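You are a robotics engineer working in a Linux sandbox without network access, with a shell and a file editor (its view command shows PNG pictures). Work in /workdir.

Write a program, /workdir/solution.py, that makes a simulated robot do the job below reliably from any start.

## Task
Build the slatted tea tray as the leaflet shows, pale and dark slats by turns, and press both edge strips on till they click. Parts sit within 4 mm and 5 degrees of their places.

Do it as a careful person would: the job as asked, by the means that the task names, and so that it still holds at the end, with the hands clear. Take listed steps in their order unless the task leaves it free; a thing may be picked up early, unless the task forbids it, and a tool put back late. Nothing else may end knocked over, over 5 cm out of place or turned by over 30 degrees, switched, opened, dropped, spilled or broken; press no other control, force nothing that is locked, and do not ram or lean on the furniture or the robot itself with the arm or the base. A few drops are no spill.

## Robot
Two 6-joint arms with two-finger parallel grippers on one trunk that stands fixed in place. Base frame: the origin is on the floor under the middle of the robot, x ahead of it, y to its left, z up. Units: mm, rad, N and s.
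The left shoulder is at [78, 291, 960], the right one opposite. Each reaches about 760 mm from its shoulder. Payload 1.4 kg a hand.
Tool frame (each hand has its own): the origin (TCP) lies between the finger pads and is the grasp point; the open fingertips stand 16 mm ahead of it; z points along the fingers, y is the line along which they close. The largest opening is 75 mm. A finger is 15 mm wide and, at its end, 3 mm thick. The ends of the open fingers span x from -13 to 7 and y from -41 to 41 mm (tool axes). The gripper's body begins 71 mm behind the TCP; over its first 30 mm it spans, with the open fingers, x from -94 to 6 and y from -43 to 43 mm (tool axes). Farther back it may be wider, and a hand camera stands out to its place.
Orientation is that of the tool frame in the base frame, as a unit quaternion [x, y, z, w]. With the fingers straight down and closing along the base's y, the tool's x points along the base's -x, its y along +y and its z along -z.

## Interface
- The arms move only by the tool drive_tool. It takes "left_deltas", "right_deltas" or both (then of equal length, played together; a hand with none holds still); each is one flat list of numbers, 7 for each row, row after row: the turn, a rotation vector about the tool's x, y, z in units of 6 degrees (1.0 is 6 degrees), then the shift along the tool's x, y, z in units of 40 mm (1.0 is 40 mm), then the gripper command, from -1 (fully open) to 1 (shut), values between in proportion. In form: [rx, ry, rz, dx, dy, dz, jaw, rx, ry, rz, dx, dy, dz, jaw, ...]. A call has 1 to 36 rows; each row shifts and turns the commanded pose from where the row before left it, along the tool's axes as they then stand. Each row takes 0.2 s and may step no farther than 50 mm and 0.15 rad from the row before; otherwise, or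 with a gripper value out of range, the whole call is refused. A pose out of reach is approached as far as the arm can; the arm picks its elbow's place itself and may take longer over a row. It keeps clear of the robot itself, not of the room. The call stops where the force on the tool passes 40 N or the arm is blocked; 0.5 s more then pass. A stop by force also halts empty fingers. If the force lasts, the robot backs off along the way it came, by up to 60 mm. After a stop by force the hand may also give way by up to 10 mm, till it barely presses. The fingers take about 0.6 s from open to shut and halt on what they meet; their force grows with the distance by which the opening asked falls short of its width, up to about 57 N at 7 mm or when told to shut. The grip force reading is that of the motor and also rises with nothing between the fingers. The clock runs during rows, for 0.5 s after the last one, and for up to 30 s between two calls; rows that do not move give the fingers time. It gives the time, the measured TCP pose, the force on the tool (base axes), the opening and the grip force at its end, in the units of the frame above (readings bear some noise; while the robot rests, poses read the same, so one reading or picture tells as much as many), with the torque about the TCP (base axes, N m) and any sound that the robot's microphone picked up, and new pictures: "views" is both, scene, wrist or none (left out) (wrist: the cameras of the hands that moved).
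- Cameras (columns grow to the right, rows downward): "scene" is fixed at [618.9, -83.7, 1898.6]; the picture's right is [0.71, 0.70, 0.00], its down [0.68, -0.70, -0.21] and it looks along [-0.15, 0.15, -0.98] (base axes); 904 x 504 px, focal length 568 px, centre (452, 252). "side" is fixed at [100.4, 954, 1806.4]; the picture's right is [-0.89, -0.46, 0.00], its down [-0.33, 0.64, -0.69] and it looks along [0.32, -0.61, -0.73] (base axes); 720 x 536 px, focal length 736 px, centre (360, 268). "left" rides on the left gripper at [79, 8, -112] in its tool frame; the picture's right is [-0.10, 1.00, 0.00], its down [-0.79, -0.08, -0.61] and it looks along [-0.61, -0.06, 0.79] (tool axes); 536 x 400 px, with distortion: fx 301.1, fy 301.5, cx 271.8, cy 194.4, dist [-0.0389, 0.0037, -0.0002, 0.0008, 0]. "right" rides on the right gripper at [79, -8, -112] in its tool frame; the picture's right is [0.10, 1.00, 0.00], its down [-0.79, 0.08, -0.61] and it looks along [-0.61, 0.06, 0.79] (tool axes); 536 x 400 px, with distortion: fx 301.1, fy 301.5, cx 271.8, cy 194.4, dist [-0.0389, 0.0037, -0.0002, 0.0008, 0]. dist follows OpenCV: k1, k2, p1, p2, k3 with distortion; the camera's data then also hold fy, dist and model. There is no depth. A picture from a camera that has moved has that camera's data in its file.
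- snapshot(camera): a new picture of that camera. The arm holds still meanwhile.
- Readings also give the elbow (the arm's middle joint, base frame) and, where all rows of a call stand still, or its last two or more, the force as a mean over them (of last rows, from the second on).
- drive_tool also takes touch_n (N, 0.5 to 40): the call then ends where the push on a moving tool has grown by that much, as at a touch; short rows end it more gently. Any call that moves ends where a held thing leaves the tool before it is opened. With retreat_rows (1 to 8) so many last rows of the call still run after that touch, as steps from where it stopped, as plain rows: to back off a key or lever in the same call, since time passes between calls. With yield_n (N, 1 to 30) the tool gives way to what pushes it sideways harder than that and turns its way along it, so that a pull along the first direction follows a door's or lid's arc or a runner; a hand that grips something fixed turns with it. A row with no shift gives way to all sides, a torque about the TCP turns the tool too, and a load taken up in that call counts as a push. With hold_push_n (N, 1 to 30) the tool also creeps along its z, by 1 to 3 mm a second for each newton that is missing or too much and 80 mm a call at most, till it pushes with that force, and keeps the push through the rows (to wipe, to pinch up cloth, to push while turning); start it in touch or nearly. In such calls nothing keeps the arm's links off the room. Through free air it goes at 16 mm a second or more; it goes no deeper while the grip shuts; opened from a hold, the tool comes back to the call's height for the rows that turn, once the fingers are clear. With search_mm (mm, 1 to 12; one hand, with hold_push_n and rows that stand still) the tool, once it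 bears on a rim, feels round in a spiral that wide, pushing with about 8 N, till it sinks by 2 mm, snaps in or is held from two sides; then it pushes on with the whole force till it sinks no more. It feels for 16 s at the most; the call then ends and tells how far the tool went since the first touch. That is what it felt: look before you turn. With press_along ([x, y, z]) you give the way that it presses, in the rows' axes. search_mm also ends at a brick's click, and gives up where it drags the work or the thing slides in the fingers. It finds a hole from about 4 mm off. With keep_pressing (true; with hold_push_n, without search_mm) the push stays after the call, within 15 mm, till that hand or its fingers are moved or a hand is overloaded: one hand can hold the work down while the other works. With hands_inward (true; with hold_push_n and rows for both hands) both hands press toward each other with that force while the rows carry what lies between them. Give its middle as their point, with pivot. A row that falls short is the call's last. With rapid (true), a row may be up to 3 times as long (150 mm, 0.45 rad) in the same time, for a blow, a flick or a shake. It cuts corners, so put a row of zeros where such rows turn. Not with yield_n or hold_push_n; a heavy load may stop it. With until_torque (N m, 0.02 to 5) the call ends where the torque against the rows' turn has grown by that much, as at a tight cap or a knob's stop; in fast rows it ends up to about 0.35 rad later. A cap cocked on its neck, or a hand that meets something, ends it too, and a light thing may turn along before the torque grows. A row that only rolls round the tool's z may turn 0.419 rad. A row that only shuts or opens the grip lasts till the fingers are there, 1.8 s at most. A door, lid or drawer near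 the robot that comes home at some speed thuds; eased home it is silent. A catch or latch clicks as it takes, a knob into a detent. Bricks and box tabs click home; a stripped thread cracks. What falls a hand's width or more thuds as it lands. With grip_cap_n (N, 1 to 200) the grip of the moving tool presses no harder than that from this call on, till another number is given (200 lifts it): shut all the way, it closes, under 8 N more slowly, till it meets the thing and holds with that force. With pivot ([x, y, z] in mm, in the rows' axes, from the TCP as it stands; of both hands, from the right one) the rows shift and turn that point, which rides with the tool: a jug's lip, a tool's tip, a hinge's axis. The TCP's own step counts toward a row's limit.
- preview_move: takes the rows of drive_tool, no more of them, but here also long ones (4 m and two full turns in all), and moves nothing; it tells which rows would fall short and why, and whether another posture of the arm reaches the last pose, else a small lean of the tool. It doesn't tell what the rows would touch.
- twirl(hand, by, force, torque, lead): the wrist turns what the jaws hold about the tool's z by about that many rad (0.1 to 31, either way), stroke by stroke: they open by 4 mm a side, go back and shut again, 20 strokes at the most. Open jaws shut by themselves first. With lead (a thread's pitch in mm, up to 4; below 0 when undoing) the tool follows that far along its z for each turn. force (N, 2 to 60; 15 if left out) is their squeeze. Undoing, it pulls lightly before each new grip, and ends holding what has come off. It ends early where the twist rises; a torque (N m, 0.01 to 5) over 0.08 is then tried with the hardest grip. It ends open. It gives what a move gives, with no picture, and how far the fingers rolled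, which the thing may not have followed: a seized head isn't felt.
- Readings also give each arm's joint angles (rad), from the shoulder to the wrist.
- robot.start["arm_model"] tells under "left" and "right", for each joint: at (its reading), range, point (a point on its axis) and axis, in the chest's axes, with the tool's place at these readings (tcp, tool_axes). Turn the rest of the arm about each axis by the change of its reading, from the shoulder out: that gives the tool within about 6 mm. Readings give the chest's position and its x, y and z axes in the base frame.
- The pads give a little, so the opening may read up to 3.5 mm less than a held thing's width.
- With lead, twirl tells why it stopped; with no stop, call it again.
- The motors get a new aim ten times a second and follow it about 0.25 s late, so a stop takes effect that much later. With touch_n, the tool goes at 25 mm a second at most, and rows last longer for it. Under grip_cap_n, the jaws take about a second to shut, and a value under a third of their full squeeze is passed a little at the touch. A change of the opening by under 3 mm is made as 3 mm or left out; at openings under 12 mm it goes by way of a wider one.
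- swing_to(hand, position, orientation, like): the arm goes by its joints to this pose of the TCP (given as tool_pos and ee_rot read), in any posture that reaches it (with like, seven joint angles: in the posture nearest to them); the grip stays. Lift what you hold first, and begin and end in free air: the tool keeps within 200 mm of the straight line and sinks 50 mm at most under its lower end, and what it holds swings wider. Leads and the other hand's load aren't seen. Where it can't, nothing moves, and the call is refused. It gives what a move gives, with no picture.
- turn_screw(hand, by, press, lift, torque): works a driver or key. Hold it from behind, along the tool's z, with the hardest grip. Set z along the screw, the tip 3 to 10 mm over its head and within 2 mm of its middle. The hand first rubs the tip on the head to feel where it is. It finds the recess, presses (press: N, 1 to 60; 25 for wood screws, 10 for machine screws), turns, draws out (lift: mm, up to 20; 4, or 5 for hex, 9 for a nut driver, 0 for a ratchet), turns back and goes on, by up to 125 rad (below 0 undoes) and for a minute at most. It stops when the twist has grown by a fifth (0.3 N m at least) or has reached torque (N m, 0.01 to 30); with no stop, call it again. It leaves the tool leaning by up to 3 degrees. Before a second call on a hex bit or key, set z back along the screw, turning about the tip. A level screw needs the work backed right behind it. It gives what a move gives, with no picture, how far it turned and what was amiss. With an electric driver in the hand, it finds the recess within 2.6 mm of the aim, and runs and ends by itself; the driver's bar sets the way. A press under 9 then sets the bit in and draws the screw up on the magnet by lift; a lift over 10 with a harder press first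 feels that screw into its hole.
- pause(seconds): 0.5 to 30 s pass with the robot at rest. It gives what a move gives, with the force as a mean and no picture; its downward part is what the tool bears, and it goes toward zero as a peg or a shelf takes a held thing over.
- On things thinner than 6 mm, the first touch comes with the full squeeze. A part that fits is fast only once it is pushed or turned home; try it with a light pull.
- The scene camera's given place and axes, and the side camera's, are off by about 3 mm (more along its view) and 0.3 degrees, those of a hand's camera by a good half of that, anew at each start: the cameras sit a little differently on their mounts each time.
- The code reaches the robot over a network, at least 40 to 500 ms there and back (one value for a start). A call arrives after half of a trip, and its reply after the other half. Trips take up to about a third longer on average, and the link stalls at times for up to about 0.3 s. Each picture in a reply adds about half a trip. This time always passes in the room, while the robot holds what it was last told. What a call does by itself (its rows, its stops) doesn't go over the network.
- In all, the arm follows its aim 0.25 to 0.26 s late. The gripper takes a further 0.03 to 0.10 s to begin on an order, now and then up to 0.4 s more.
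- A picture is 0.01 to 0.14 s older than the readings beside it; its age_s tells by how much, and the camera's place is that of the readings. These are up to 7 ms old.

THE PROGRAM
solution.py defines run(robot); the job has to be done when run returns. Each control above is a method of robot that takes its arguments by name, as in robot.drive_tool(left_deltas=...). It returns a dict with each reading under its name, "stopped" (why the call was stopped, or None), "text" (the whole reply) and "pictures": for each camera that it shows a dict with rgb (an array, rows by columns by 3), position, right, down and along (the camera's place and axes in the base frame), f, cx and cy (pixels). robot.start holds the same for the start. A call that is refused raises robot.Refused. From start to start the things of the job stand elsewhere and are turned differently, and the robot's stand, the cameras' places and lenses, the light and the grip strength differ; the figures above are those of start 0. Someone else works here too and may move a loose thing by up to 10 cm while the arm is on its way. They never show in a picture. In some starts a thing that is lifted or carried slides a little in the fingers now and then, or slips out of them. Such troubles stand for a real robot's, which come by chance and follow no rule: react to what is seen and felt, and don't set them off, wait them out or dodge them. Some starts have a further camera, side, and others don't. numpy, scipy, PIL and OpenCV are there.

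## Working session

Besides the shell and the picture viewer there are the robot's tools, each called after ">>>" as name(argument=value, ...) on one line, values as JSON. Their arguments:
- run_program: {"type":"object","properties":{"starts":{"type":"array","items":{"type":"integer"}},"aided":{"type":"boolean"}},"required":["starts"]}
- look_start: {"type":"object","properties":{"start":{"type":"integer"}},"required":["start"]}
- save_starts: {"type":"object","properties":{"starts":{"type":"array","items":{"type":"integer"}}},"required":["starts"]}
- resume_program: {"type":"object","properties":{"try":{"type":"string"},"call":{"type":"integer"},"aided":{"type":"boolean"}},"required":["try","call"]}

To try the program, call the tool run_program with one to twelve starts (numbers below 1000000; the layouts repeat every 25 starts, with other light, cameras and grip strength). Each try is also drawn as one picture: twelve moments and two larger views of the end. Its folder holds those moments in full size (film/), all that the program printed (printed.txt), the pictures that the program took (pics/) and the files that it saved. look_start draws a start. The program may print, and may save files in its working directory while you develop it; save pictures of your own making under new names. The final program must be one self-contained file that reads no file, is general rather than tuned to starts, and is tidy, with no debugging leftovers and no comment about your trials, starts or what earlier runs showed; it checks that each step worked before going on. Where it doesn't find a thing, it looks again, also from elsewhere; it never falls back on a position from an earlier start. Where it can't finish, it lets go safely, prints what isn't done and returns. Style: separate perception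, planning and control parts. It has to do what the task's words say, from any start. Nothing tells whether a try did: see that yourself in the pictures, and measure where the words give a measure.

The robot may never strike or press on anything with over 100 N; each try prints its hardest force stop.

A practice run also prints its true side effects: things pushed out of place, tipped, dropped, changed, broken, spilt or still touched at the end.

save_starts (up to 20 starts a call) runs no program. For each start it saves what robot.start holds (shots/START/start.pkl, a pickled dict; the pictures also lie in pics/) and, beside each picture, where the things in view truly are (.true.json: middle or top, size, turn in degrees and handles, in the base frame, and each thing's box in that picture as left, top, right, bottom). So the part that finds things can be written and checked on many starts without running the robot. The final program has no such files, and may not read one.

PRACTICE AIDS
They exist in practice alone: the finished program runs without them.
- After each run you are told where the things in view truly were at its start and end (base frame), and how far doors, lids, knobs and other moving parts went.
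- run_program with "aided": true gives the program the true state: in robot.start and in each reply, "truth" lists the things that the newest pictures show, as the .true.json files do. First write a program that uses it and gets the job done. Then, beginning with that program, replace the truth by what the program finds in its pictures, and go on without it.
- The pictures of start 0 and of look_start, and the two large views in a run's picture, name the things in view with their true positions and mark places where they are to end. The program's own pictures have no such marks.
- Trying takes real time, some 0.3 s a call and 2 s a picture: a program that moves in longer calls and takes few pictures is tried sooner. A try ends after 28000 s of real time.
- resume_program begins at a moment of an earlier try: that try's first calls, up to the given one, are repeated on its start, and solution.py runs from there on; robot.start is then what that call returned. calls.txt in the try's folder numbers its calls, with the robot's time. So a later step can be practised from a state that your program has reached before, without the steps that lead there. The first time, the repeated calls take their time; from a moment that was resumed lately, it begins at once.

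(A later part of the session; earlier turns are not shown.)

```bash
cd /workdir; sed -n 574,815p runs/052_start157/trace.txt | grep -v follow | cut -c1-200 | sed -e 's/  */ /g' | awk 'NR<=48 || (NR>122)' | cut -c1-170; grep -n "STRIP" src/b_models.py; sed -n '/^class Kind/,/^FRAME/p' src/b_models.py | head -60
```

```text
1174.9 #588 carry_out edge strip(475.0 220.6 739.9|0.1) left off20 p30 open48 ->(502.7 -48.4 801.0|-89.8) pl1 c0.0/0.2
1179.1 #589 . l [449.8 218.8 842.3] e [ 1.4 -1.8 -0.6] [-0.1 0.2 -0.1] F [ 2.1 -1.3 0. ] o47.8 
1179.1 #590 LOOK 107 ok l[-0.3 -0.1 0.1][ 0.1 -0.1 -0. ] M100 fr86
1182.8 #591 . l [450.5 219.3 780.4] e [ 1.3 -1.4 2.3] [-0.2 -0.4 -0. ] F [-0.1 -1. 0.5] o47.8 
1182.8 #592 LOOK 108 ok l[ 0.3 0.2 -0.3][-0. -0. 0.] M98 fr77
1184.8 #593 . l [449.5 220. 778.2] e [ 1.5 -2.1 2.1] [-0.3 -0.5 0. ] F [-4.5 1.9 1.4] o47.8 
1186.5 #594 . l [450.4 220.9 761.7] e [ 2.3 -0.9 1.7] [-0.2 -0.3 0. ] F [-1.1 -0.9 2.4] o47.8 
1188.2 #595 . l [450.4 221.3 756.6] e [ 2.4 -0.8 8.3] [-0.2 -0.3 0.2] F [-2.5 -0.4 7.8] o47.8 
1188.2 #595 tool left [ 0. 0. -0.1]
1189.3 #596 . l [450.4 221.3 756.9] e [ 2.4 -0.9 4.3] [-0.2 -0.3 0.2] F [-0.9 -0.1 3.4] o47.8 
1191.0 #597 . l [450.9 221.2 756.9] e [ 2.8 -1.3 4.3] [-0.2 -0.5 0. ] F [-1.2 1.1 2.9] o29.1 
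1193.7 #598 . r [ 354.4 -282.6 933.6] e [-2.8 0.4 3.6] [0.3 0.5 0.4] F [-0.8 -0.1 0.9] o74.6 
1200.2 #599 . l [504.2 -18.8 846. ] e [ 0.3 3.8 -1.8] [0.7 0.4 0.7] F [-4.8 2.2 -1.6] o29.1 [-5.6 -0.4 25.8 -5.7 4. 31.1]
1200.2 #602 tool left [ 0. -0. 0.]
1200.2 #602 LOOK 109 ok l[ 0.6 0.1 -1.2][ 0. 0.4 -0. ] r[-0. -0.3 -0.4][-0. 0.1 0.2] grip[ 0.1 -0.2 0.2][-0.3 -0.1 -0.2] off[-8.2 -0.2 26.7 -8.3 3.1 30.1] M98 fr88 ed59 e
1205.2 #603 . l [506.1 -23.8 839.7] e [ 3.3 3. -0.3] [0.5 0.3 0.7] F [-10.4 5.5 -0.5] o29.1 [-0.5 3.3 18.4 -0.6 4.1 26.9]
1206.3 #604 . l [501.1 -23.8 831.3] e [ 0.8 3.4 -5.1] [0.9 0.9 0.4] F [ 5. -2.2 0.1] o29.1 [-0.6 -1.4 10.6 -0.7 -2.1 17.4]
1207.5 #605 . l [501.8 -24.2 830.7] e [ 0.6 3.4 -5.8] [0.9 1. 0.5] F [-3.1 1.8 -1.4] o29.1 [-0.1 -0.7 9.5 -0.2 -0.8 17.7]
1207.5 #608 LOOK 110 ok l[-0. 0.2 0.3][ 0. 0.1 -0. ] r[-0.1 0.1 -0. ][ 0. -0. -0.] grip[-0.1 -0. 0. ][-0. -0. -0.] off[-0.9 -0.7 9.4 -1. -1.4 17. ] M93 fr90 ed63 ed93
1207.5 #608 _work_in 
1211.8 #609 . l [502.4 -24.9 833. ] e [-0. 2.1 -8. ] [0.9 1. 0.4] F [-9.2 5. -2.3] o29.1 [ 0.6 0.1 11.6 0.5 -0.3 20.3]
1214.0 #610 . l [503.7 -25.2 822.6] e [2.1 2.6 2.6] [0.4 0.3 0.5] F [ 3.1 -1.3 1.5] o29.1 [ 1.1 1.6 0.6 0.9 1.2 10.8]
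1215.2 #611 . l [503.1 -26.4 821.9] e [1.8 1.1 4.5] [-0.7 0.1 0.6] F [1. 0.5 1.6] o29.1 [2. 0.8 1.4 1.9 1. 7.9]
1219.3 #612 . l [503.1 -26.4 821.6] e [2.6 0.1 4.4] [-0.7 0.1 0.7] F [0.2 0.2 1.3] o29.1 [2. 0.7 1.1 1.9 1.2 7.5]
1220.8 #613 . l [502.1 -26.2 824.6] e [ 3.4 1.3 -5.2] [ 1.1 -0.1 0.6] F [ 5.3 -2.6 -1. ] o29.1 [ 2.3 0.3 1.5 2. -0.5 14.6]
1222.5 #614 . l [503.5 -25.5 821.5] e [ 1.5 -0.9 4. ] [-0.7 0.2 0.1] F [-6.1 3. 0.1] o29.1 [1. 1.5 0.9 0.9 0.9 7.6]
1226.7 #615 . l [502.7 -25.8 821.7] e [3.1 0. 5. ] [-0.8 -0. 0.6] F [ 9.7 -4.9 2.1] o29.1 [1.4 0.5 1. 1.3 0.5 7.9]
1228.2 #616 . l [502.3 -25.7 824.3] e [ 3.6 1.3 -6.1] [ 1.2 -0.3 0.4] F [ 2.9 -2. -0.6] o29.1 [ 1.8 0.3 1.2 1.5 -0.1 14.1]
1229.9 #617 . l [503.1 -25.7 822.2] e [ 1.3 -1.7 4.6] [-0.9 -0. 0.1] F [-3. 1.7 0.9] o29.1 [1.3 0.6 1.3 1.2 1.3 8.7]
1234.2 #618 . l [502.7 -26.2 822. ] e [ 3. -1.1 5. ] [-0.9 -0.3 0.3] F [ 2.2 -1.4 1.1] o29.1 [1.9 0.3 1.1 1.7 1.2 8.5]
1235.7 #619 . l [501.2 -25.7 825.1] e [ 3.9 0.5 -5.1] [ 1. -0.5 0.3] F [ 5.9 -4.2 -1.9] o29.1 [ 1.9 0.1 1.8 1.5 -2.3 15.3]
1237.4 #620 . l [503.2 -25.3 822.1] e [ 2.7 -2.1 4.5] [-0.8 -0.1 0. ] F [-7.1 3.9 0. ] o29.1 [0.9 1.7 1.4 0.8 0.1 8.5]
1241.5 #621 . l [502.3 -26.3 822. ] e [ 4.4 -1.7 5.1] [-0.9 -0.2 0.4] F [-3.5 2. 0.7] o29.1 [ 1.9 0.7 1.1 1.8 -0.6 8.5]
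1243.0 #622 . l [502.2 -25.5 825.1] e [ 4.2 0.3 -5.3] [ 0.9 -0.6 -0.1] F [ 5.9 -2.9 0.2] o29.1 [ 1.7 0.4 1.6 1.3 -0.2 15.6]
1244.8 #623 . l [503.7 -25. 822.2] e [ 2.7 -2.3 4.5] [-1.1 -0.4 -0.2] F [-4.6 3.5 0.4] o29.1 [0.7 1.2 0.9 0.5 2.5 9.3]
1248.9 #624 . l [503.1 -26. 822.3] e [ 4.2 -1.7 5.1] [-1.1 -0.4 0.1] F [0.2 0.9 0.5] o29.1 [1.7 0.3 1. 1.5 2.2 9.4]
1250.4 #625 . l [500.6 -25.2 825.7] e [ 5.3 0. -4.5] [ 0.6 -0.7 0.2] F [10.7 -6.7 1.2] o29.1 [ 1.6 -0. 1.8 1.1 -3.4 16.8]
1252.2 #626 . l [501.6 -25.2 822.9] e [ 2.9 -2.9 5.1] [-1.3 -0.4 0. ] F [-4.1 3.3 -0.3] o29.1 [ 1. 0.5 1.3 0.8 -1.8 10.4]
1256.3 #627 . l [501.7 -25.6 822.7] e [ 5. -2. 5.5] [-1.2 -0.6 0.6] F [ 1.7 -0.6 1.2] o29.1 [ 1.4 0.2 1.3 1.2 -1. 9.9]
1258.6 #628 . l [495.3 -22.5 845.4] e [ -1.1 2.4 -11.5] [1.3 0.8 0.1] F [-0.8 -0.2 -2.7] o29.1 [-2. -6.7 24.7 -2.1 -7.6 31.7]
1258.6 #631 LOOK 111 ok l[-0.3 -0.6 0.2][-0. 0.1 0. ] r[-0.2 -0.1 0. ][-0. 0.1 -0. ] grip[-0.1 0. 0. ][-0.1 0.3 -0. ] off[-3.3 -7.4 25.5 -3.3 -8.6 30.2] M97 fr89 ed58 ed9
1263.3 #632 . l [500.4 -26.5 847.6] e [-0.9 1.2 -2. ] [ 1. -0. 0.] F [-4.2 1.5 0.4] o29.1 [ 2.2 -1.6 26.2 2. -2.6 35.3]
1265.0 #633 . l [502.6 -25.7 839.4] e [-0.3 0.3 -0.2] [ 0.6 -0. -0.1] F [-3.5 0.9 -0.3] o29.1 [ 1.6 0.3 17.5 1.3 -0.3 27.8]
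1266.1 #634 . l [502. -25.5 835.9] e [-1. -0.6 -0.5] [0.4 0.1 0. ] F [-14.2 6.3 -1.6] o29.1 [ 1.3 -0.7 14.2 1.1 -0.6 24.1]
1266.1 #637 LOOK 112 ok l[-0.4 -0.1 -0.2][0. 0. 0.] r[-0.1 -0. 0.1][-0. -0. -0.] grip[-0. -0. 0.][ 0. 0. -0.] off[-1.3 -1. 14.3 -1.4 -0.9 22.8] M94 fr90 ed67 ed94
1266.1 #637 _work_in 
1271.3 #638 . l [504.5 -23.4 827.4] e [0.7 0.2 7.4] [ 0.1 -0.1 0.2] F [ 0.9 -1. 1.6] o29.1 [-0.6 1.6 5.8 -0.8 2.2 15.5]
1275.5 #639 . l [507.9 -26.4 826.9] e [ 5.4 -2.4 6.7] [-1. -0.8 0.2] F [-13.6 6.4 0. ] o29.2 [ 2.8 5.5 3.4 2.4 5.6 17.9]
1450.0 #719 MISHAP the edge strip does not go in
1450.0 #719 recover
1451.7 #720 . l [494.9 -22.1 846. ] e [-1.1 -1. 0.9] [ 0.2 -0. -0.2] F [ 8.4 -3.4 -0.1] o29.2 [-2.1 -8.4 26.4 -2.2 -7.5 32. ]
1452.8 #721 . l [494.8 -22.1 845.4] e [-0.4 -0.3 -0.6] [0.1 0.1 0.1] F [-1.4 0.7 -1.3] o29.2 [-2.2 -8.9 26. -2.2 -7.2 31.3]
1453.9 #722 . r [ 355. -281.7 936.1] e [-1.3 -0.4 1.8] [0.1 0.4 0.1] F [-3.6 0.5 -2.5] o74.6 
1455.1 #723 . r [ 355. -281.9 938.5] e [ 0. -0.3 2.4] [-0.1 0.1 0. ] F [-1. -0.3 -0.7] o74.6 
1455.1 #723 put_down left
1458.3 #724 . l [528.2 199.9 843.3] e [-3.8 -3.3 -4.7] [ 0.1 1.2 -0.2] F [ 3.4 -0.4 -0.6] o29.2 [-212.6 -21.1 29.9 -243.2 95.7 19.5]
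1458.3 #726 LOOK 117 ok l[-0.3 0. -0.2][-0.1 0. 0. ] grip[-0. 0. -0.3][0. 0.4 0. ] off[-213.6 -21.2 30.9 -244.5 96. 18.6] M100 fr90 ed56 ed100
1462.7 #727 . l [530. 201.3 764.8] e [-2.5 -3.4 -0.5] [-0.1 0.4 0.2] F [-3.1 0.3 0.9] o29.2 [-213.3 -20. -49. -245.2 99.1 -58.8]
1463.8 #728 . l [531.9 201.6 764.2] e [-2.5 -5.5 -1.3] [-0.2 0.6 -0. ] F [ 3.6 0.6 -1.6] o29.2 [-213.9 -17.7 -49.5 -245.1 100.3 -59.4]
1465.0 #729 . l [533.5 204.3 764.6] e [-1.3 -5.2 -1.7] [-0.1 0.6 0.2] F [ 5.9 0.2 -0.9] o29.2 [-216.4 -16.3 -49.2 -248.1 102.6 -59. ]
1466.6 #730 . l [536.2 203.4 761.8] e [ 1.5 -6.2 5.7] [-0.4 -0.5 -0. ] F [ 0.8 -0.4 1.9] o29.2 [-215.5 -13.1 -53.3 -246.9 105.4 -59.8]
1468.3 #731 . l [535.1 204. 759.4] e [ 0.4 -5.5 3.4] [-0.4 -0.2 0.1] F [-1. 0.2 1. ] o40.2 
1470.7 #732 . l [535.3 205.2 838.7] e [-2.2 -3.8 -5.6] [-0.1 0.9 -0.1] F [ 3.7 -0.1 -2.9] o40.2 
1470.7 #734 LOOK 118 ok l[-0.1 0.4 -0.2][-0.1 0. 0.1] M99 fr90 ed51 ed99*
1470.7 #734 survey
1470.7 #734 HIGH
1480.6 #735 . l [178.2 518.1 989.2] e [ 0.9 -2.1 -0.4] [-0.1 -0.1 0. ] F [0.7 1.3 0.1] o40.2 
1486.4 #736 . r [ 180. -520.1 994.2] e [1.9 0.2 4.2] [-0.1 -0.2 0.7] F [-0.7 1.7 -1.2] o74.6 
1486.4 #738 SURVEY frame(426.8 -49.1 740.3|-89.8) seated seated edge strip(547.9 185.8 740.0|-59.9) seated seated seated seated seated seated seated seated seated
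1486.4 #738 carry_out edge strip(547.9 185.8 740.0|-59.9) left off40 p30 open48 ->(502.7 -48.9 801.0|-89.8) pl1 c0.0/0.0
1486.4 #738 HIGH
1498.4 #739 . l [526.1 225.9 849.9] e [ 0.5 -1.5 5.8] [ 0. -0.3 0.3] F [0.7 0.3 1.4] o48.2 
1498.4 #741 LOOK 119 ok l[-0.1 0.1 -0.3][-0.1 0.1 -0. ] M96 fr89 ed57
1502.7 #742 . l [528.3 224.3 781.9] e [ 3.4 -0.9 4. ] [ 0. -0.1 0.5] F [ 0.6 -0.3 1.1] o48.2 
1502.7 #744 LOOK 120 ok l[ 0. -0. 0.][-0. -0.1 0.1] M98 fr77 ed46
1505.6 #745 . l [524.8 224.3 777.8] e [ 2.2 -0.9 2.9] [0. 0.1 0.4] F [2.8 0.3 0.3] o48.2 
1507.5 #746 . l [525.6 223.9 763. ] e [ 3. -1.2 4.1] [ 0. -0.2 0.4] F [-4.2 0.6 1.7] o48.2 
1509.0 #747 . l [524.4 223.7 756.8] e [ 1.8 -1.4 8.4] [-0. -0. 0.3] F [1.1 0.7 5.4] o48.2 
1509.0 #747 tool left [0. 0. 0.1]
1510.2 #748 . l [524.4 223.7 757.1] e [ 1.8 -1.2 4.4] [-0. -0. 0.3] F [ 5. 0.4 -0.5] o48.2 
1511.8 #749 . l [523.1 223.5 756.7] e [ 0.6 -1.6 4.2] [-0.1 -0.1 0.5] F [1.7 0. 1.8] o29.1 
1517.6 #750 . r [ 357. -283.2 934.8] e [-0.2 0.2 4.8] [-0.1 -0. 0.1] F [-1.2 -0.4 -0.7] o74.6 
1522.3 #751 . l [501.8 -1.9 846.5] e [-0.8 1. -0.3] [0.7 0.3 0.5] F [ 6.3 -3.6 -1.3] o29.1 [-1.1 -1.6 27.1 -1.2 0.9 32.8]
1522.3 #754 tool left [ 0. -0. 0.]
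1522.3 #754 LOOK 121 ok l[ 0.3 0.3 -0.5][-0. 0.2 -0.1] r[ 0.4 -0.4 -0.1][0. 0. 0.2] grip[0.3 0.1 0. ][-0.3 -0.1 0.2] off[-2.7 -2.2 26.8 -2.8 1.3 31.3] M99 fr92 ed62 ed99
1527.0 #755 . l [504.3 -4. 839.4] e [0.8 0.1 1.4] [0.7 0.2 0.7] F [ 0.9 -0.6 0.7] o29.1 [ 1.4 1.1 19.3 1.2 3.6 27.1]
1528.2 #756 . l [502.7 -3.9 835.7] e [1.4 0.5 1.5] [0.4 0.5 0.5] F [10.2 -5.5 -0.1] o29.1 [ 1.4 0.6 15.1 1.2 -0.6 24.4]
1529.4 #757 . l [501.2 -2.8 829. ] e [-0.6 -0.5 -4.2] [0.5 0.5 0.2] F [11.9 -5.2 -0.6] o29.1 [ 0.2 -1. 8.7 0.1 -1.9 17.2]
1529.4 #760 LOOK 122 ok l[-0.4 -0.3 0.2][0. 0. 0.1] r[-0.2 -0.1 0.1][-0. -0. -0.1] grip[-0.1 -0. -0. ][ 0. 0.1 -0. ] off[-0.2 -1.4 8.2 -0.3 -3.4 15.7] M87 fr89 ed67 ed87
1533.6 #761 . l [501.2 -2.8 828.6] e [-1.3 0.8 -5. ] [ 0.7 0.7 -0. ] F [ 0.9 0.1 -0.7] o29.1 [ 0.4 -0.9 8.5 0.3 -2.4 16.2]
1534.8 #762 . l [501.6 -3.5 829.4] e [-1.7 0. -4.2] [0.7 0.9 0.1] F [-2.9 0.5 -1.8] o29.1 [ 1.1 -0.9 9.1 1. -1. 17.6]
1535.8 #763 . l [501.8 -3.3 829.3] e [-1.8 -0. -4.4] [0.7 1.1 0.1] F [-10.5 4.2 -2.3] o29.1 [ 0.9 -0.7 9. 0.8 -1. 17.4]
1535.8 #766 LOOK 123 ok l[-0.3 -0.2 0.2][0. 0. 0.] r[-0.2 -0. 0.1][-0. -0. -0.] grip[ 0. -0. 0.][-0. -0. -0.] off[-0.1 -1.4 8.8 -0.2 -1.9 16.5] M93 fr88 ed64 ed93
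1535.8 #766 _work_in 
1540.3 #767 . l [501.6 -3. 832.7] e [-3. -0.9 -7.2] [0.7 1.2 0.1] F [-9.3 5. -2.5] o29.1 [ 0.8 -1. 12.3 0.6 -1.3 21. ]
1542.4 #768 . l [503.1 -3.5 822.8] e [-1.4 -1.1 3.6] [0.2 0.7 0.3] F [ 0.8 -0.6 1.1] o29.1 [ 1.4 0.5 1.8 1.2 0.7 12.5]
1543.5 #769 . l [503.6 -3.4 820.7] e [-2. -3.5 3.8] [-0.5 0.8 0. ] F [ 1.1 -0.3 -0.9] o29.1 [0.9 1. 1.4 0.9 1.4 6.7]
1547.6 #770 . l [502.7 -4. 820.2] e [-0.6 -2.6 3.8] [-0.5 0.7 0.4] F [ 2.3 -0.3 1.3] o29.1 [1.5 0.1 1. 1.4 0.6 5.9]
1549.1 #771 . l [501.3 -3.9 822.9] e [-0.5 -1.1 -5.5] [0.9 0.4 0.1] F [ 4.1 -2. 0. ] o29.1 [ 2. -0.7 1.2 1.6 -2.1 14.4]
1550.9 #772 . l [503.9 -2.9 820.6] e [-1.2 -3.6 3.5] [-0.7 0.6 0.3] F [-1.3 0.3 0. ] o29.1 [0.5 1.1 1.1 0.4 2.2 7.2]
1555.1 #773 . l [502.7 -4. 820.5] e [ 0.2 -2.7 3.9] [-0.5 0.7 0.4] F [-1.1 0.8 0.3] o29.1 [1.4 0.2 1.3 1.4 0.2 6.3]
1556.7 #774 . l [501.5 -3.3 823.2] e [ 0.2 -0.9 -5.1] [0.8 0.4 0.2] F [-3. 0.4 -1.1] o29.1 [ 1.5 -0.7 1.3 1.1 -1.3 14.9]
1558.6 #775 . l [503.1 -3.5 820.2] e [-1.4 -4.4 3.1] [-0.8 0.6 0. ] F [-12.1 7.3 -0.4] o29.1 [1.1 0.5 0.6 1. 1. 7. ]
1562.8 #776 . l [502.7 -4.2 820.4] e [-0.1 -3.6 3.7] [-0.7 0.6 0.3] F [-5.1 2.4 0.3] o29.1 [ 1.8 -0.1 0.9 1.7 0.9 6.7]
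1564.3 #777 . l [500.9 -3.4 823.1] e [ 0.6 -1.6 -5.2] [ 1. -0. 0.2] F [ 0.6 -0.5 -1.1] o29.1 [ 1.5 -0.6 1.6 1.1 -3.2 14. ]
1566.1 #778 . l [504.3 -2.3 820.8] e [ 0.7 -3.7 3.6] [-0.8 0.7 0.4] F [ 3.9 -2.7 -0.9] o29.1 [-0.1 1.8 1.2 -0.2 1.7 7.4]
1570.2 #779 . l [502.2 -4.4 820.5] e [ 1.5 -3.9 4.1] [-0.7 0.5 0.7] F [-4.1 0.5 0.5] o29.1 [ 1.9 -0.2 1. 1.8 -0.4 6.8]
1571.7 #780 . l [501.5 -4.4 822.6] e [ 1.2 -2.4 -6.1] [1. 0.1 0.3] F [ 3.2 -2.4 -0.2] o29.1 [ 2.5 -1. 1. 2.2 -0.5 13.7]
1573.5 #781 . l [503.3 -2.5 821.6] e [-0.1 -3.9 4.3] [-1. 0. 0.1] F [-3.1 0.7 0. ] o29.1 [0.1 0.4 1.7 0. 2.3 9. ]
1577.6 #782 . l [502.6 -4.4 821.1] e [ 0.9 -3.7 4.3] [-0.7 0.1 0.3] F [-0.2 1.6 0.6] o29.1 [ 2. -0.4 1.6 1.9 1.5 7.5]
1579.1 #783 . l [500.4 -3.8 822.8] e [ 1.9 -1.9 -5.5] [0.9 0.3 0.2] F [ 2.9 -2.9 -1.7] o29.1 [ 1.9 -0.8 1.1 1.5 -4.8 14.1]
1580.9 #784 . l [501.2 -2.9 821.5] e [-0.4 -4.4 4.4] [-1.6 0.1 -0.1] F [0.3 1.1 1. ] o29.1 [ 0.7 -0. 0.9 0.5 -3.4 10.4]
1585.1 #785 . l [502.4 -4. 820.9] e [ 1.8 -3.7 3.8] [-0.6 0.2 1. ] F [ 1. -0.3 0.5] o29.1 [ 1.6 -0. 1.5 1.5 0.1 7.1]
1587.2 #786 . l [497.4 -2.6 849.9] e [-2.2 -0.7 -5.7] [0.7 0.9 0.4] F [ 5.4 -3.8 -0.8] o29.1 [ 0.3 -5.1 29.7 0.1 -5.5 38. ]
1587.2 #789 LOOK 124 ok l[-0.3 0.2 0.1][ 0. 0.1 -0. ] r[-0.1 0.1 0.1][-0. 0. -0.] grip[ 0. 0. -0.][-0.1 0.1 -0.1] off[-1.7 -4.2 29.8 -1.8 -5.6 37. ] M99 fr89 ed57 ed99 da
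1592.2 #790 . l [500.9 -2.6 841.5] e [-2.5 0.3 -2.1] [1. 0.8 0.1] F [-3.4 1.7 -1.6] o29.1 [ 0.3 -1.2 21.5 0.2 -2.2 29. ]
1593.7 #791 . l [502.9 -3.4 836.5] e [-1.2 -0.7 -1.7] [0.6 0.3 0. ] F [ 7.4 -3.9 -0.4] o29.1 [ 1.3 1. 15.9 1.1 -0.1 25.4]
1594.8 #792 . l [502.5 -2.2 835.4] e [-1.4 -0.3 -1.3] [0.6 0.3 0.2] F [-5.6 1.9 -0.7] o29.1 [ 0. -0. 15. -0.2 0.4 23.9]
1594.8 #795 LOOK 125 ok l[-0.1 -0.2 -0.2][ 0. -0. 0.] r[-0.1 -0. 0.1][-0. -0. -0.] grip[-0. -0. -0.][ 0.1 0. -0. ] off[-1.8 -0.1 14.6 -1.9 -0.1 23. ] M96 fr89 ed64 ed96
1594.8 #795 _work_in 
1600.2 #796 . l [503.7 -2.6 824. ] e [-1. -1.4 4.8] [ 0.1 -0. 0.5] F [-0.4 0.3 0.5] o29.1 [ 0.5 0.8 3.1 0.2 2.1 13.8]
1601.3 #797 . l [503.3 -3.8 820.7] e [-0.8 -2.5 4.3] [-0.3 0.4 0.3] F [ 9.1 -4. 1. ] o29.1 [1.1 0.7 1.9 1.1 0.8 5.8]
1605.5 #798 . l [503. -4. 820.] e [ 0.2 -2.2 3.6] [-0.1 0.5 0.5] F [-5.6 3. 0.2] o29.1 [1.2 0.4 1.5 1.2 0.5 4.4]
1607.0 #799 . l [502.8 -4.5 819.9] e [ 0. -2.6 10. ] [-0.2 0.4 0.4] F [ 3.6 -2.1 4. ] o29.1 [1.8 0.2 1.2 1.7 0. 4.7]
1607.0 #802 LOOK 126 ok l[-0.1 0.3 0.2][ 0. -0. -0.] r[-0.1 0.1 -0. ][-0. -0. -0.] grip[-0.1 -0.1 0. ][ 0.1 0.2 -0. ] off[ 0.6 0.1 1.1 0.6 -0.2 3. ] M79 fr89 ed59 ed79 da
1611.4 #803 . l [503.2 -4.5 819.7] e [ 0.5 -1.9 4.3] [-0.2 0.5 0.5] F [-11.6 5.8 -1.1] o29.1 [1.8 0.7 1.5 1.7 0.6 4.2]
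1613.1 #804 . l [503.6 -4.8 819.8] e [ 0.5 -2.7 4.4] [-0. 0.3 0.5] F [-1.6 1. -0.8] o38.1 
1614.5 #805 . l [504.3 -6.3 837. ] e [ 1.2 -2.1 -4.3] [0.1 0.1 0.2] F [-2.1 1.2 -2. ] o38.1 
1614.5 #808 LOOK 127 ok l[ 0. 0.1 -0.2][-0.1 0. 0. ] r[0.1 0.1 0.1][ 0. -0. 0.] seat[ 0.2 0.3 1.3 0.2 -0.2 1.6] M84 fr88 ed63
1614.5 #808 press_strip edge strip(502.8 -48.9 802.4|-89.9)
1614.5 #808 HIGH
1628.0 #810 . l [179.9 517.5 987.4] e [ 2.3 -2.4 -2.4] [-0.2 0.1 -0.1] F [ 0.8 -0.3 -1.5] o38.1 
1632.0 #811 . r [501.2 -48.7 853.1] e [1.5 1.5 9.4] [ 0.8 -0.4 0.3] F [-0.8 -0.3 0.7] o0.0 
1632.0 #812 LOOK 128 ok r[ 0.6 -0.1 -0.8][ 0.2 0.1 -0.1] seat[0.2 0.6 1.3 0.2 0.2 1.8] fr79 ed62 be65 da62
106:STRIP = Kind("edge strip", strip_shape(), 2, 30, 60, bearing=PEG_X, entry_z=PEG_Z, end_room=0, rest_z=1.2, leeway=4,
108:KINDS = (FRAME, PAN, STRIP, BEARER, PALE_SLAT, DARK_SLAT)
109:LEAFLET_ORDER = (PAN, BEARER, PALE_SLAT, DARK_SLAT, STRIP)
class Kind:
    """One sort of part: its shape, how it is held and where it goes in the frame."""

    name: str
    shape: Shape
    count: int
    grip_width: float = 0.0
    grip_range: float = 0.0     # how far from the middle it may be held
    tips_z: float = 0.5         # of the fingertips over its underside
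    most_pitch: float = 30 * DEG
    bearing: float = 0.0        # from its middle to the two points that have to find their way in
    entry_z: float = WALL_Z     # of its underside in the frame, where these may catch
    end_room: float = 2.4       # how far it may be shifted lengthwise to let one end in first
    rest_z: float = 0.0         # over its place, where it lies when let go
    leeway: float = 3.7         # how much higher it may seem, and still be in
    places: tuple = ()

    @property
    def size(self):
        return self.shape.high - self.shape.low

    @property
    def material(self):
        return self.shape.solids[0].material


def slat_kind(name, material, notches):
    places = tuple(flat_pose(notch * NOTCH_PITCH, 0, POCKET_Z + NOTCH_Z, 90 * DEG) for notch in notches)
    return Kind(name, slat_shape(material), len(places), 24, 20, bearing=69.5, places=places)


FRAME = Kind("frame", frame_shape(), 1)
```

```bash
cd /workdir; cat src/h_control.py; sed -n '/^def /,$p' src/b_models.py | tail -75
```

```text
# ======================================================================================
# Control: moving one arm
# ======================================================================================

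class Mishap(Exception):
    """A step did not turn out as it should."""


class Impasse(Exception):
    """The job cannot go on."""


def eased(count):
    """Shares of a way, for a move that starts and ends gently."""
    shares = np.arange(1, count + 1) / count
    return shares * shares * (3 - 2 * shares)


def miss_between(actual, wanted):
    """The shift and the turn, in base axes, from one pose to another."""
    return np.r_[wanted[:3, 3] - actual[:3, 3], rotation_vector(wanted[:3, :3] @ actual[:3, :3].T)]


def nudged(matrix, miss):
    return pose(matrix[:3, 3] + miss[:3], rotation(miss[3:]) @ matrix[:3, :3])


class Arm:
    """Moves a hand to true poses. The trim makes up for what friction and load keep it short by."""

    LEAST_ROOM, CALM_ROOM = 2.5, 7.0    # of reach; a nearly straight arm sways

    def __init__(self, robot, world, hand):
        self.robot, self.world, self.hand = robot, world, hand
        self.command, self.trim, self.jaw = hand.reading, np.zeros(6), -1.0
        self.force, self.heard, self.overstretched = np.zeros(3), "", False

    def drive(self, commands, rests=0):
        """Sends the commanded pose through these, and then rests so many rows."""
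        rows = []
        for command in commands:
            step = step_between(self.command, command)
            count = int(max(np.linalg.norm(step[:3]) / 46, np.linalg.norm(step[3:]) / 0.14)) + 1
            for _ in range(count):
                step = step_between(self.command, command) / count
                rows.append([*step[3:] / (6 * DEG), *step[:3] / 40, self.jaw])
                self.command, count = self.command @ step_pose(step), count - 1
        rows += [[0] * 6 + [self.jaw]] * rests
        for first in range(0, len(rows), 36):
            deltas = [float(number) for row in rows[first:first + 36] for number in row]
            self._call(self.robot.drive_tool, **{self.hand.name + "_deltas": deltas}, views="none")
            if self.overstretched:
                raise Mishap(f"the {self.hand.name} elbow has passed through straight")

    def _call(self, control, **arguments):
        """Uses a control of the robot, takes in its readings, and raises a mishap if anything is amiss."""
        hand = self.hand
        try:
            reply = control(**arguments)
        except self.robot.Refused as refusal:
            self.command = hand.reading
            raise Mishap(f"{hand.name} arm: {refusal}") from refusal
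        hand.note(hand.reading_in(reply))
        self.overstretched = reply[hand.name + "_joint angles"][3] < hand.kinematics.straight_elbow - 2 * DEG
        hand.opening, self.force = reply[hand.name + "_opening"], np.array(reply[hand.name + "_wrist_force"])
        self.heard += str(reply.get("heard") or "")
        trouble = reply["stopped"] or ("out of reach" if "out of reach" in reply["text"] else None)
        if trouble:
            self.command, self.trim = hand.reading, np.zeros(6)
        if hand.load and ("left the tool" in reply["text"] or hand.opening < hand.load.kind.grip_width - 5):
            trouble = f"the {hand.load.kind.name} slipped out"
            hand.drop_load()
        if trouble:
            raise Mishap(f"{hand.name} arm: {trouble}")

    def heard_click(self):
        return "snap" in self.heard or "click" in self.heard

    def set_opening(self, opening):
        """The fingers go there with the next move."""
        self.jaw = float(np.clip(1 - opening / 37.5, -1, 1))

    def open_to(self, opening):
        self.set_opening(opening)
        self.drive([], rests=3)

    def _reachable(self, command, room=LEAST_ROOM):
        command = self.hand.kinematics.within_reach(command, room)
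        if command is None:
            raise Mishap(f"the {self.hand.name} arm cannot reach")
        return command

    def _command_for(self, tool, room=LEAST_ROOM):
        return self._reachable(nudged(self.hand.calibration.reading_for(tool), self.trim), room)

    def _line(self, start, end, pace):
        step = step_between(start, end)
        count = int(np.ceil(max(np.linalg.norm(step[:3]) / pace, np.linalg.norm(step[3:]) / 0.06, 1)))
        return [self._reachable(blend(start, end, share)) for share in eased(count + (count > 1))]

    def slide(self, tool, pace=12.0, rests=0, room=LEAST_ROOM):
        """Goes in a straight line, at so many mm a row."""
        self.drive(self._line(self.command, self._command_for(tool, room), pace), rests)

    def _raised(self, tool, floor=CLEAR_Z):
        """The pose, lifted if need be till the hand and its load are over a height."""
        lowest = transform(tool, self.hand.outline())[:, 2].min()
        return shifted(tool, max(0, min(floor - lowest, CEILING_Z - tool[2, 3])) * UP)

    def rise(self):
        self.slide(self._raised(self.hand.pose), pace=16)

    def _way_to(self, tool, floor):
        """Commands that rise over a height, swing round the arm's base, and come down toward a pose."""
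        kinematics, calibration = self.hand.kinematics, self.hand.calibration
        lifted, commands = self._raised(self.hand.pose, floor), []
        if lifted[2, 3] > self.hand.pose[2, 3] + 4:
            commands = self._line(self.command, self._command_for(lifted), 16)
        over, goal = (self._reachable(calibration.reading_for(self._raised(tool, z)), self.CALM_ROOM)
                      for z in (floor, CLEAR_Z))
        start, end = kinematics.polar(commands[-1] if commands else self.command), kinematics.polar(over)
        way = np.abs(end - start)
        count = int(max(np.linalg.norm(way[:3] * (500, 1, 1)) / 28, np.linalg.norm(way[3:]) / 0.085)) + 3
        commands += [self._reachable(kinematics.from_polar(*(start + share * (end - start))), self.CALM_ROOM)
                     for share in eased(count)]
        return commands + (self._line(over, goal, 16) if over[2, 3] > goal[2, 3] + 1 else [])

    def _brushes_foreign_things(self, commands):
        outline = self.hand.outline()
        points = np.vstack([transform(self.hand.calibration.true_pose(command), outline) for command in commands])
        return grown(self.world.foreign, 12)[cells_of(points[points[:, 2] < HIGH_Z])].any()

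    def travel(self, tool):
        """Goes over to a pose, or to over it if it lies low; by a high way if other things stand near."""
        commands = self._way_to(tool, CLEAR_Z)
        if self._brushes_foreign_things(commands):
            commands = self._way_to(tool, HIGH_Z)
        self.trim = np.zeros(6)
        self.drive(commands, rests=1)
        miss = miss_between(self.hand.reading, self.command)
        if np.linalg.norm(miss[:3]) > 11 or np.linalg.norm(miss[3:]) > 2 * DEG:
            self.command = self.hand.reading

    def settle(self, tool, shift=1.0, turn=0.4 * DEG, tries=4, upright=2.0, gain=0.8):
        """Trims the command till the hand is at the pose. Height and tilt count less by upright."""
        for attempt in range(tries + 1):
            miss = miss_between(self.hand.pose, tool)
            weighed = miss / (1, 1, upright, upright, upright, 1)
            if np.linalg.norm(weighed[:3]) < shift and np.linalg.norm(weighed[3:]) < turn:
                return True
            if attempt < tries:
                self.drive(self._line(self.command, self._reachable(nudged(self.command, gain * miss)), 10))
                self.trim = miss_between(self.hand.calibration.reading_for(tool), self.command)
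        return False

    @property
    def lag(self):
        """How far the hand stands over its command."""
        return self.hand.reading[2, 3] - self.command[2, 3]

    def steer(self, tool):
        """Trims toward a pose that lies no higher than the hand, without ever drawing the command up."""
        miss = 0.7 * miss_between(self.hand.pose, tool)
        miss[2] = min(miss[2] * 1.2, 0)
        self.drive(self._line(self.command, self._reachable(nudged(self.command, miss)), 5))
        self.trim = miss_between(self.hand.reading, self.command)
        self.trim[2] = np.clip(self.trim[2], -4.5, -2)

    def follow(self, tools):
        """Goes through these poses, one a row."""
        self.drive([self._command_for(tool) for tool in tools])

    def press(self, tool):
        """Presses down from a pose, harder and harder, till a click. Tells whether it came to the whole force.

        The soft arm pushes outward as well as down, so the command is drawn in as it sinks.
        """
        way = -UP - 0.13 * unit(np.r_[tool[:2, 3] - self.hand.kinematics.base, 0])
        self.slide(shifted(tool, 18 * way), pace=4)
        touched, drift = self.hand.pose, np.zeros(3)
        for depth in range(24, 140, 6):
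            if self.heard_click() or np.linalg.norm(drift) > 6:
                break
            if self.force[2] > (32 if self.lag < 75 else 29):
                return True
            self.slide(shifted(tool, depth * way - 2 * drift), pace=4)
            drift = (self.hand.pose - touched)[:3, 3] * (1, 1, 0)
        return False

    def ease(self):
        """Takes the push off a hand that has been lowered onto something."""
        self.drive([shifted(self.command, max(0, self.lag - 4) * UP)])

    def relax(self):
        """Brings the command back to where the hand is, so that it stops pushing."""
        self.trim = np.zeros(6)
        self.drive(self._line(self.command, self.hand.reading, 10))

    def _swing(self, goal):
        self._call(self.robot.swing_to, hand=self.hand.name, position=goal[:3, 3].tolist(),
                   orientation=Rotation.from_matrix(goal[:3, :3]).as_quat().tolist())
        self.command = self.hand.reading

    def bend_elbow(self):
        """An overstretched elbow has to come back when the hand rises with its wrist bent to the stop."""
        kinematics = self.hand.kinematics
        self._swing(self._reachable(shifted(self.hand.reading, 120 * UP), 30))
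        if self.overstretched:
            self._swing(kinematics.from_polar(kinematics.polar(self.hand.reading)[0], 400, 960, 0))

    def picture(self):
        """A picture of the hand's camera, once the arm is still."""
        hand = self.hand
        for _ in range(4):
            picture = self.robot.snapshot(camera=hand.name)["pictures"][hand.name]
            reading = camera_pose(picture) @ inverse(hand.mount)
            moved = np.linalg.norm((reading - hand.reading)[:3, 3])
            hand.note(reading)
            if moved < 1.0:
                break
        return picture
    places: tuple = ()

    @property
    def size(self):
        return self.shape.high - self.shape.low

    @property
    def material(self):
        return self.shape.solids[0].material


def slat_kind(name, material, notches):
    places = tuple(flat_pose(notch * NOTCH_PITCH, 0, POCKET_Z + NOTCH_Z, 90 * DEG) for notch in notches)
    return Kind(name, slat_shape(material), len(places), 24, 20, bearing=69.5, places=places)


FRAME = Kind("frame", frame_shape(), 1)
PAN = Kind("drip pan", pan_shape(), 1, 10, 24, tips_z=3, most_pitch=35 * DEG, bearing=134, entry_z=WALL_Z - 19.5,
           leeway=19, places=(flat_pose(0, 0, FLOOR_Z),))
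BEARER = Kind("bearer", bearer_shape(), 2, 12, 56, bearing=143, end_room=2.0, leeway=7,
              places=tuple(flat_pose(0, side * POCKET_Y, POCKET_Z) for side in SIDES))
PALE_SLAT = slat_kind("pale slat", PALE, (-3, -1, 1, 3))
DARK_SLAT = slat_kind("dark slat", DARK, (-2, 0, 2))
STRIP = Kind("edge strip", strip_shape(), 2, 30, 60, bearing=PEG_X, entry_z=PEG_Z, end_room=0, rest_z=1.2, leeway=4,
             places=tuple(flat_pose(0, side * PEG_Y, WALL_Z) for side in SIDES))
KINDS = (FRAME, PAN, STRIP, BEARER, PALE_SLAT, DARK_SLAT)
LEAFLET_ORDER = (PAN, BEARER, PALE_SLAT, DARK_SLAT, STRIP)


# ======================================================================================
# Models of the hand, in the tool frame
# ======================================================================================

TIP = np.array([0.0, 0.0, 16.0])
TRUNK_REACH = (190.0, 230.0)        # a hand's camera meets the trunk within this x and y
FINGER_SECTIONS = ((16, -8, 7, 3), (-15, -26, 7, 7.5), (-55, -54, 7, 23), (-72, -66, 7, 23))


def finger_shape(side, margin):
    """A finger whose pad lies in the plane y = 0. A section is its z, back, front and thickness."""
    rims = [[(x, side * y, z + margin) for x in (back - margin, front + margin) for y in (-margin, thick + margin)]
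            for z, back, front, thick in FINGER_SECTIONS]
    return Shape([Solid(lower + upper, OTHER) for lower, upper in zip(rims, rims[1:])])


FINGERS = {side: finger_shape(side, 1.2) for side in SIDES}
PALM = Shape([box((-95, 8), both_ways(44), (-105, -62), OTHER), box((-78, -10), both_ways(34), (-200, -105), OTHER)])
CAMERA_MOUNT = Shape([box((62, 108), both_ways(24), (-146, -103), OTHER),
                      box((-10, 80), both_ways(14), (-160, -128), OTHER)])


BODY_POINTS = np.array([*itertools.product(np.linspace(-94, 8, 6), np.linspace(-43, 43, 5), (-71, -101)),
                        *((x, y, z) for x, z in ((68, -120), (90, -104), (108, -127)) for y in (-20, 0, 20))])


@functools.lru_cache(None)
def hand_points(opening):
    """Points all over the hand's surface, to test its clearance."""
    rims = np.array([[(x, side * (opening / 2 + y), z) for side in SIDES for x in np.linspace(back, front, 4)
                      for y in (0, thick)] for z, back, front, thick in FINGER_SECTIONS])
    return np.vstack([np.linspace(lower, upper, 5).reshape(-1, 3) for lower, upper in zip(rims, rims[1:])]
                     + [BODY_POINTS])


DOWN = np.diag([-1.0, 1.0, -1.0])


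def hand_axes(yaw, pitch=0.0, roll=0.0):
    """Fingers down and closing across the yaw; the pitch leans them along it, the roll to its left."""
    return rotation((0, 0, yaw)) @ rotation((roll, 0, 0)) @ rotation((0, -pitch, 0)) @ DOWN


def hand_angles(axes):
    yaw, roll, back = Rotation.from_matrix(axes @ DOWN).as_euler("ZXY")
    return yaw, -back, roll
```

```bash
cd /workdir; python3 dev/summ.py 052 049 048 047 046 2>/dev/null | awk '/^==/{r=$2} {if (match($0,/ w[0-9]+/)) {w=substr($0,RSTART+2,RLENGTH-2)+0; if (w>=4) print r, $0}}' | cut -c1-190; sed -n 112,160p runs/052_start155/trace.txt | grep -v follow | sed -e 's/  */ /g' | cut -c1-170
```

```text
052_start150 L130 bearer(513 338|0) left off0 p10 ->(391 109 775|-89) pl0 | 71s c31 in1 w4 lk28-33 
052_start150 L175 bearer(507 302|1) left off0 p10 ->(472 111 775|-89) pl1 | 65s c29 in1 w4 lk34-39 
052_start151 L514 strip(527 291 739|0) left off40 p20 ->(502 -0 801|-89) pl0 | 262s c103 in4 w26 lk96-106  !the edge strip does not go in
052_start151 L684 strip(539 238|-57) left off40 p20 ->(502 -0 801|-89) pl0 | 176s c66 in3 w13 lk109-119  HIGH
052_start153 L167 pale slat(339 -130|-87) left off0 p10 ->(420 210 788|0) pl0 | 89s c39 in1 w4 lk37-42 
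052_start155 L101 bearer(536 376|2) left off0 p10 ->(465 127 775|-90) pl0 | 163s c77 in3 w17 lk23-32 
052_start157 L574 strip(475 220 739|0) left off20 p30 ->(502 -48 801|-89) pl1 | 275s c105 in4 w27 lk107-116  !the edge strip does not go in
052_start157 L744 strip(547 185|-59) left off40 p30 ->(502 -48 801|-89) pl1 | 128s c45 in2 w7 lk119-127  HIGH
052_start161 L116 bearer(516 275|-3) left off0 p10 ->(394 44 775|-89) pl0 | 108s c48 in2 w8 lk25-32 
052_start161 L185 bearer(516 232|-0) left off0 p10 ->(474 45 775|-89) pl1 | 69s c32 in1 w4 lk33-38 
052_start163 L382 dark slat(530 -286|-92) right off0 p15 ->(426 66 788|0) pl2 | 124s c47 in3 w8 lk74-82  SLID [-1 -0. 0] [-0 6 -0] 1s
052_start165 L230 pale slat(451 -278|-88) right off0 p20 ->(438 79 788|1) pl1 | 80s c33 in2 w4 lk48-56  SLID [-0. -0. 2] [-0 4. -0] 1s
 211.6 #118 . l [531.8 376.1 756.9] e [3.1 0.9 9. ] [-0. -0.5 -0.1] F [1.9 0.4 3.2] o29.9 
 211.6 #118 tool left [0. 0. 0.3]
 212.4 #119 . l [531.8 376.2 757. ] e [3. 1.2 4.5] [-0. -0.5 -0.1] F [ 0.9 -0.8 1. ] o29.8 
 213.8 #120 . l [531.7 376.8 756.8] e [2.9 1.4 4.4] [ 0.2 -0.5 -0.2] F [-0.4 0. 1.8] o10.9 
 216.0 #121 . r [ 321.2 -107.6 929.4] e [ 1.4 -0.4 -0.6] [-0.1 0.2 0.1] F [1.4 1.1 0.4] o75.0 
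 222.4 #122 . l [468.1 128.7 842.5] e [ 2.3 1.7 -4.1] [0.3 0.2 0.7] F [ 2.8 -0.2 -0.7] o10.9 [-0.7 0.4 46.9 -0.8 4.4 53.5]
 222.4 #125 tool left [0. 0.2 0. ]
 222.4 #125 LOOK 25 ok l[-0.5 0.8 1.3][-0.1 0. 0.1] r[ 1.7 -0.1 2.7][ 0.1 -0.2 -0.2] grip[-0.2 0.4 0.4][-0.1 0.5 0.1] off[ 1.6 2.9 47.4 1.6 7.5 51.1] M83 fr95* be83
 225.2 #126 . l [464.2 127.6 831.2] e [ 0.9 1.4 -1.9] [0.5 0.7 0.3] F [ 2.6 -1. 0.2] o10.9 [ 1.8 -1.2 36.1 1.8 -1.7 42.5]
 226.1 #127 . l [464.3 127.3 826.1] e [ 0.1 1.1 -2.7] [0.6 0.4 0.2] F [ 5.1 -2. 0.8] o10.9 [ 2.3 -0.8 30.3 2.2 -1.4 38. ]
 226.9 #128 . l [464.6 127.5 826.3] e [ 0.1 2.2 -2.7] [0.6 0.4 0.2] F [ 3.1 -1.4 -0.6] o10.9 [ 2.1 -0.3 30.3 2. -1.3 38.4]
 226.9 #131 LOOK 26 ok l[-0.1 -0. 0.1][0. 0. 0.] r[-0.1 0.3 0. ][ 0. -0. 0.] grip[ 0.1 -0.1 0. ][ 0.4 -0.1 0.1] off[ 2.9 0.6 29.8 2.8 -0.1 37.9] M90 fr95 be90
 226.9 #131 _work_in 
 229.8 #132 . l [466.7 125.3 812.8] e [ 0.8 -1.1 2.7] [ 0.2 -0.5 -0.1] F [-3.9 1.5 -0.3] o10.9 [ 4.6 1.6 15.7 4.4 0.7 26. ]
 231.0 #133 . l [464.5 126.3 816.9] e [ 0.4 -3.5 -3.8] [-0.1 0.3 -0.1] F [-5.2 -0.2 0.5] o10.9 [ 4.2 -0.1 16.3 3.7 -2.3 33.9]
 232.4 #134 . l [466. 128.1 810.2] e [ 0. -4.2 4.1] [-1.4 -0.3 -0.6] F [ 0.6 -0.6 0.1] o10.9 [ 1.8 1.2 13.3 1.6 -0.3 23.4]
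 236.2 #135 . l [468.1 127. 809.7] e [ 3.3 -5.3 3.7] [-1.6 -0.6 -0.1] F [-3.5 -0.1 1.3] o10.9 [ 3. 2.7 12.1 2.8 2.6 23.5]
 237.5 #136 . l [464.9 126.2 817.4] e [ 0.9 -6.2 -3.1] [-0.7 -0. -0.6] F [ 8.2 -4.3 -2.1] o10.9 [ 4.6 0.8 15.4 3.8 -2.4 35.9]
 238.9 #137 . l [466.8 127.6 812. ] e [ 1. -6.9 5.8] [-1.8 -0.4 -0.5] F [-1.3 -0.2 1.3] o10.9 [ 2.5 1.2 14.1 2.2 1.4 26.2]
 242.7 #138 . l [466.6 128.1 809. ] e [ 2.6 -7.3 3.3] [-1.7 -0.7 -0.4] F [-1.8 -0.5 -1. ] o10.9 [ 1.9 1.7 11.2 1.7 0.6 23.1]
 243.9 #139 . l [464.2 127.2 816.1] e [ 0.4 -7.3 -4.6] [-1. 0. -0.7] F [-2.5 -0.6 -1. ] o10.9 [ 3.8 -0.1 13.2 2.9 -3. 35.4]
 245.3 #140 . l [466.4 128.4 811.8] e [ 0.7 -8.6 5.5] [-2. -0.3 -0.8] F [ 2.8 -3.5 -0.1] o10.9 [ 1.8 0.9 13.1 1.4 0.7 26.7]
 249.2 #141 . l [467.3 128.1 809.1] e [ 2.9 -9.4 3.3] [-1.9 -0.7 -0.5] F [ 2.7 -2.4 0.8] o10.9 [ 2. 1.8 10.9 1.7 2. 23.5]
 250.4 #142 . l [463.5 127.6 818. ] e [ 1.2 -9.1 -2.6] [-1.3 -0.1 -0.8] F [ 2.2 -2.7 -1.8] o10.9 [ 3.5 0.4 14.4 2.5 -4.8 37.9]
 251.8 #143 . l [465.2 128.8 813.3] e [ 0.9 -10.4 7.2] [-2.5 -0.7 -1. ] F [ 0.6 -1.4 1.1] o10.9 [ 1.7 1.2 13.4 1.2 -1.8 29.5]
 255.6 #144 . l [465.4 128.4 811.1] e [ 2. -11.1 5.1] [-1.8 -0.6 -0.7] F [ 2.2 -3.9 1.4] o10.9 [ 1.7 1. 13. 1.4 -1.2 25.4]
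 256.8 #145 . l [464.5 127.8 818.2] e [ 0.6 -10.9 -2.3] [-1.7 -0.3 -1.3] F [ 0.9 -2. -0.7] o10.9 [ 3.5 0.4 13.6 2.4 -2.7 39.2]
 258.2 #146 . l [466.8 129.1 813.4] e [ 0.8 -12.1 7.3] [-2.6 -0.8 -1.1] F [-3.1 0.2 1.3] o10.9 [ 1.3 0.8 13.3 0.8 1.9 29.8]
 262.1 #147 . l [467.3 129.2 812.2] e [ 2.5 -12.1 6.5] [-2.4 -1.1 -0.8] F [ 3.1 -3.8 2.3] o10.9 [ 1.1 1. 12.7 0.7 3. 28. ]
 263.3 #148 . l [463.4 128.2 819.4] e [ 1.8 -12.2 -1.2] [-2.3 -0.6 -1.1] F [ 2.8 -3.3 -1.1] o10.9 [ 3.4 0.7 13.3 1.9 -5.1 41.9]
 264.7 #149 . l [464.8 129.3 814.5] e [ 1.3 -13.7 8.4] [-3.1 -1.1 -1.2] F [ 1.8 -3.3 2.8] o10.9 [ 1.3 1. 13.1 0.7 -2.2 32.2]
 268.5 #150 . l [464.2 129.4 812.3] e [ 2. -13.7 6.5] [-2.4 -1.1 -1.4] F [ 1.2 -3.7 0.4] o10.9 [ 1. 1.5 12.8 0.5 -3.9 28.1]
 270.5 #151 . l [459.1 138. 842.1] e [-3.4 0.4 -5.4] [-0.2 0.8 -0.1] F [ 0.2 -0.8 -0.7] o10.9 [-7.8 -8.1 43.8 -8.1 -5.8 56.6]
 270.5 #154 LOOK 27 ok l[-0.4 0.1 0.6][-0.1 -0. 0.1] r[0.1 0.2 0.2][ 0. -0. -0.] grip[-0. 0.1 0.1][-0.3 0.1 -0. ] off[-7.2 -5.8 43.7 -7.5 -4.2 55.5] M81 fr95 be81
 273.4 #155 . l [464.6 134.8 835.3] e [-2.3 2.4 1. ] [-0.2 0.7 0. ] F [-1.8 1.1 -0.8] o10.9 [-4.7 -2.1 38.5 -4.9 0.2 48.6]
 274.6 #156 . l [467.9 130.1 830. ] e [0.4 2.2 3.7] [-0.3 -0.1 0. ] F [ 2.5 -0.9 0.4] o10.9 [-0.1 2.4 33.5 -0.2 2.9 43. ]
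 275.4 #157 . l [465.8 129. 825. ] e [0.1 2.4 1.9] [-0.2 -0.1 0.1] F [-1.7 0.5 0.7] o10.9 [ 1. 0.2 29.3 0.9 0.5 37.1]
 275.4 #160 LOOK 28 ok l[-0. 0.1 -0.3][-0. 0. -0.] r[-0.1 0. 0. ][0. 0. 0.] grip[-0. -0.1 -0. ][0.2 0.1 0. ] off[ 0.7 1.6 30. 0.6 2.4 36.4] M89 fr96 be89
 275.4 #160 _work_in 
 278.2 #161 . l [466.2 128.3 819.3] e [0.8 2.4 9.4] [ 0.3 -0.6 0.3] F [-2. 0.4 3. ] o10.9 [ 1.5 0.3 24.5 1.4 1.3 30.3]
 282.0 #162 . l [465.9 128.8 816.3] e [0.9 3.6 6.3] [ 0.7 -0.7 0.2] F [-0.3 -0.2 1.2] o10.9 [ 0.9 0.7 22.6 0.9 0.4 26.4]
 283.4 #163 . l [462.9 128.3 827.1] e [-2. 3.4 -4.1] [0.7 0.5 0. ] F [-6.3 1.7 -1.4] o10.9 [ 1.4 -2.3 33.2 1.3 -3.3 37.3]
```

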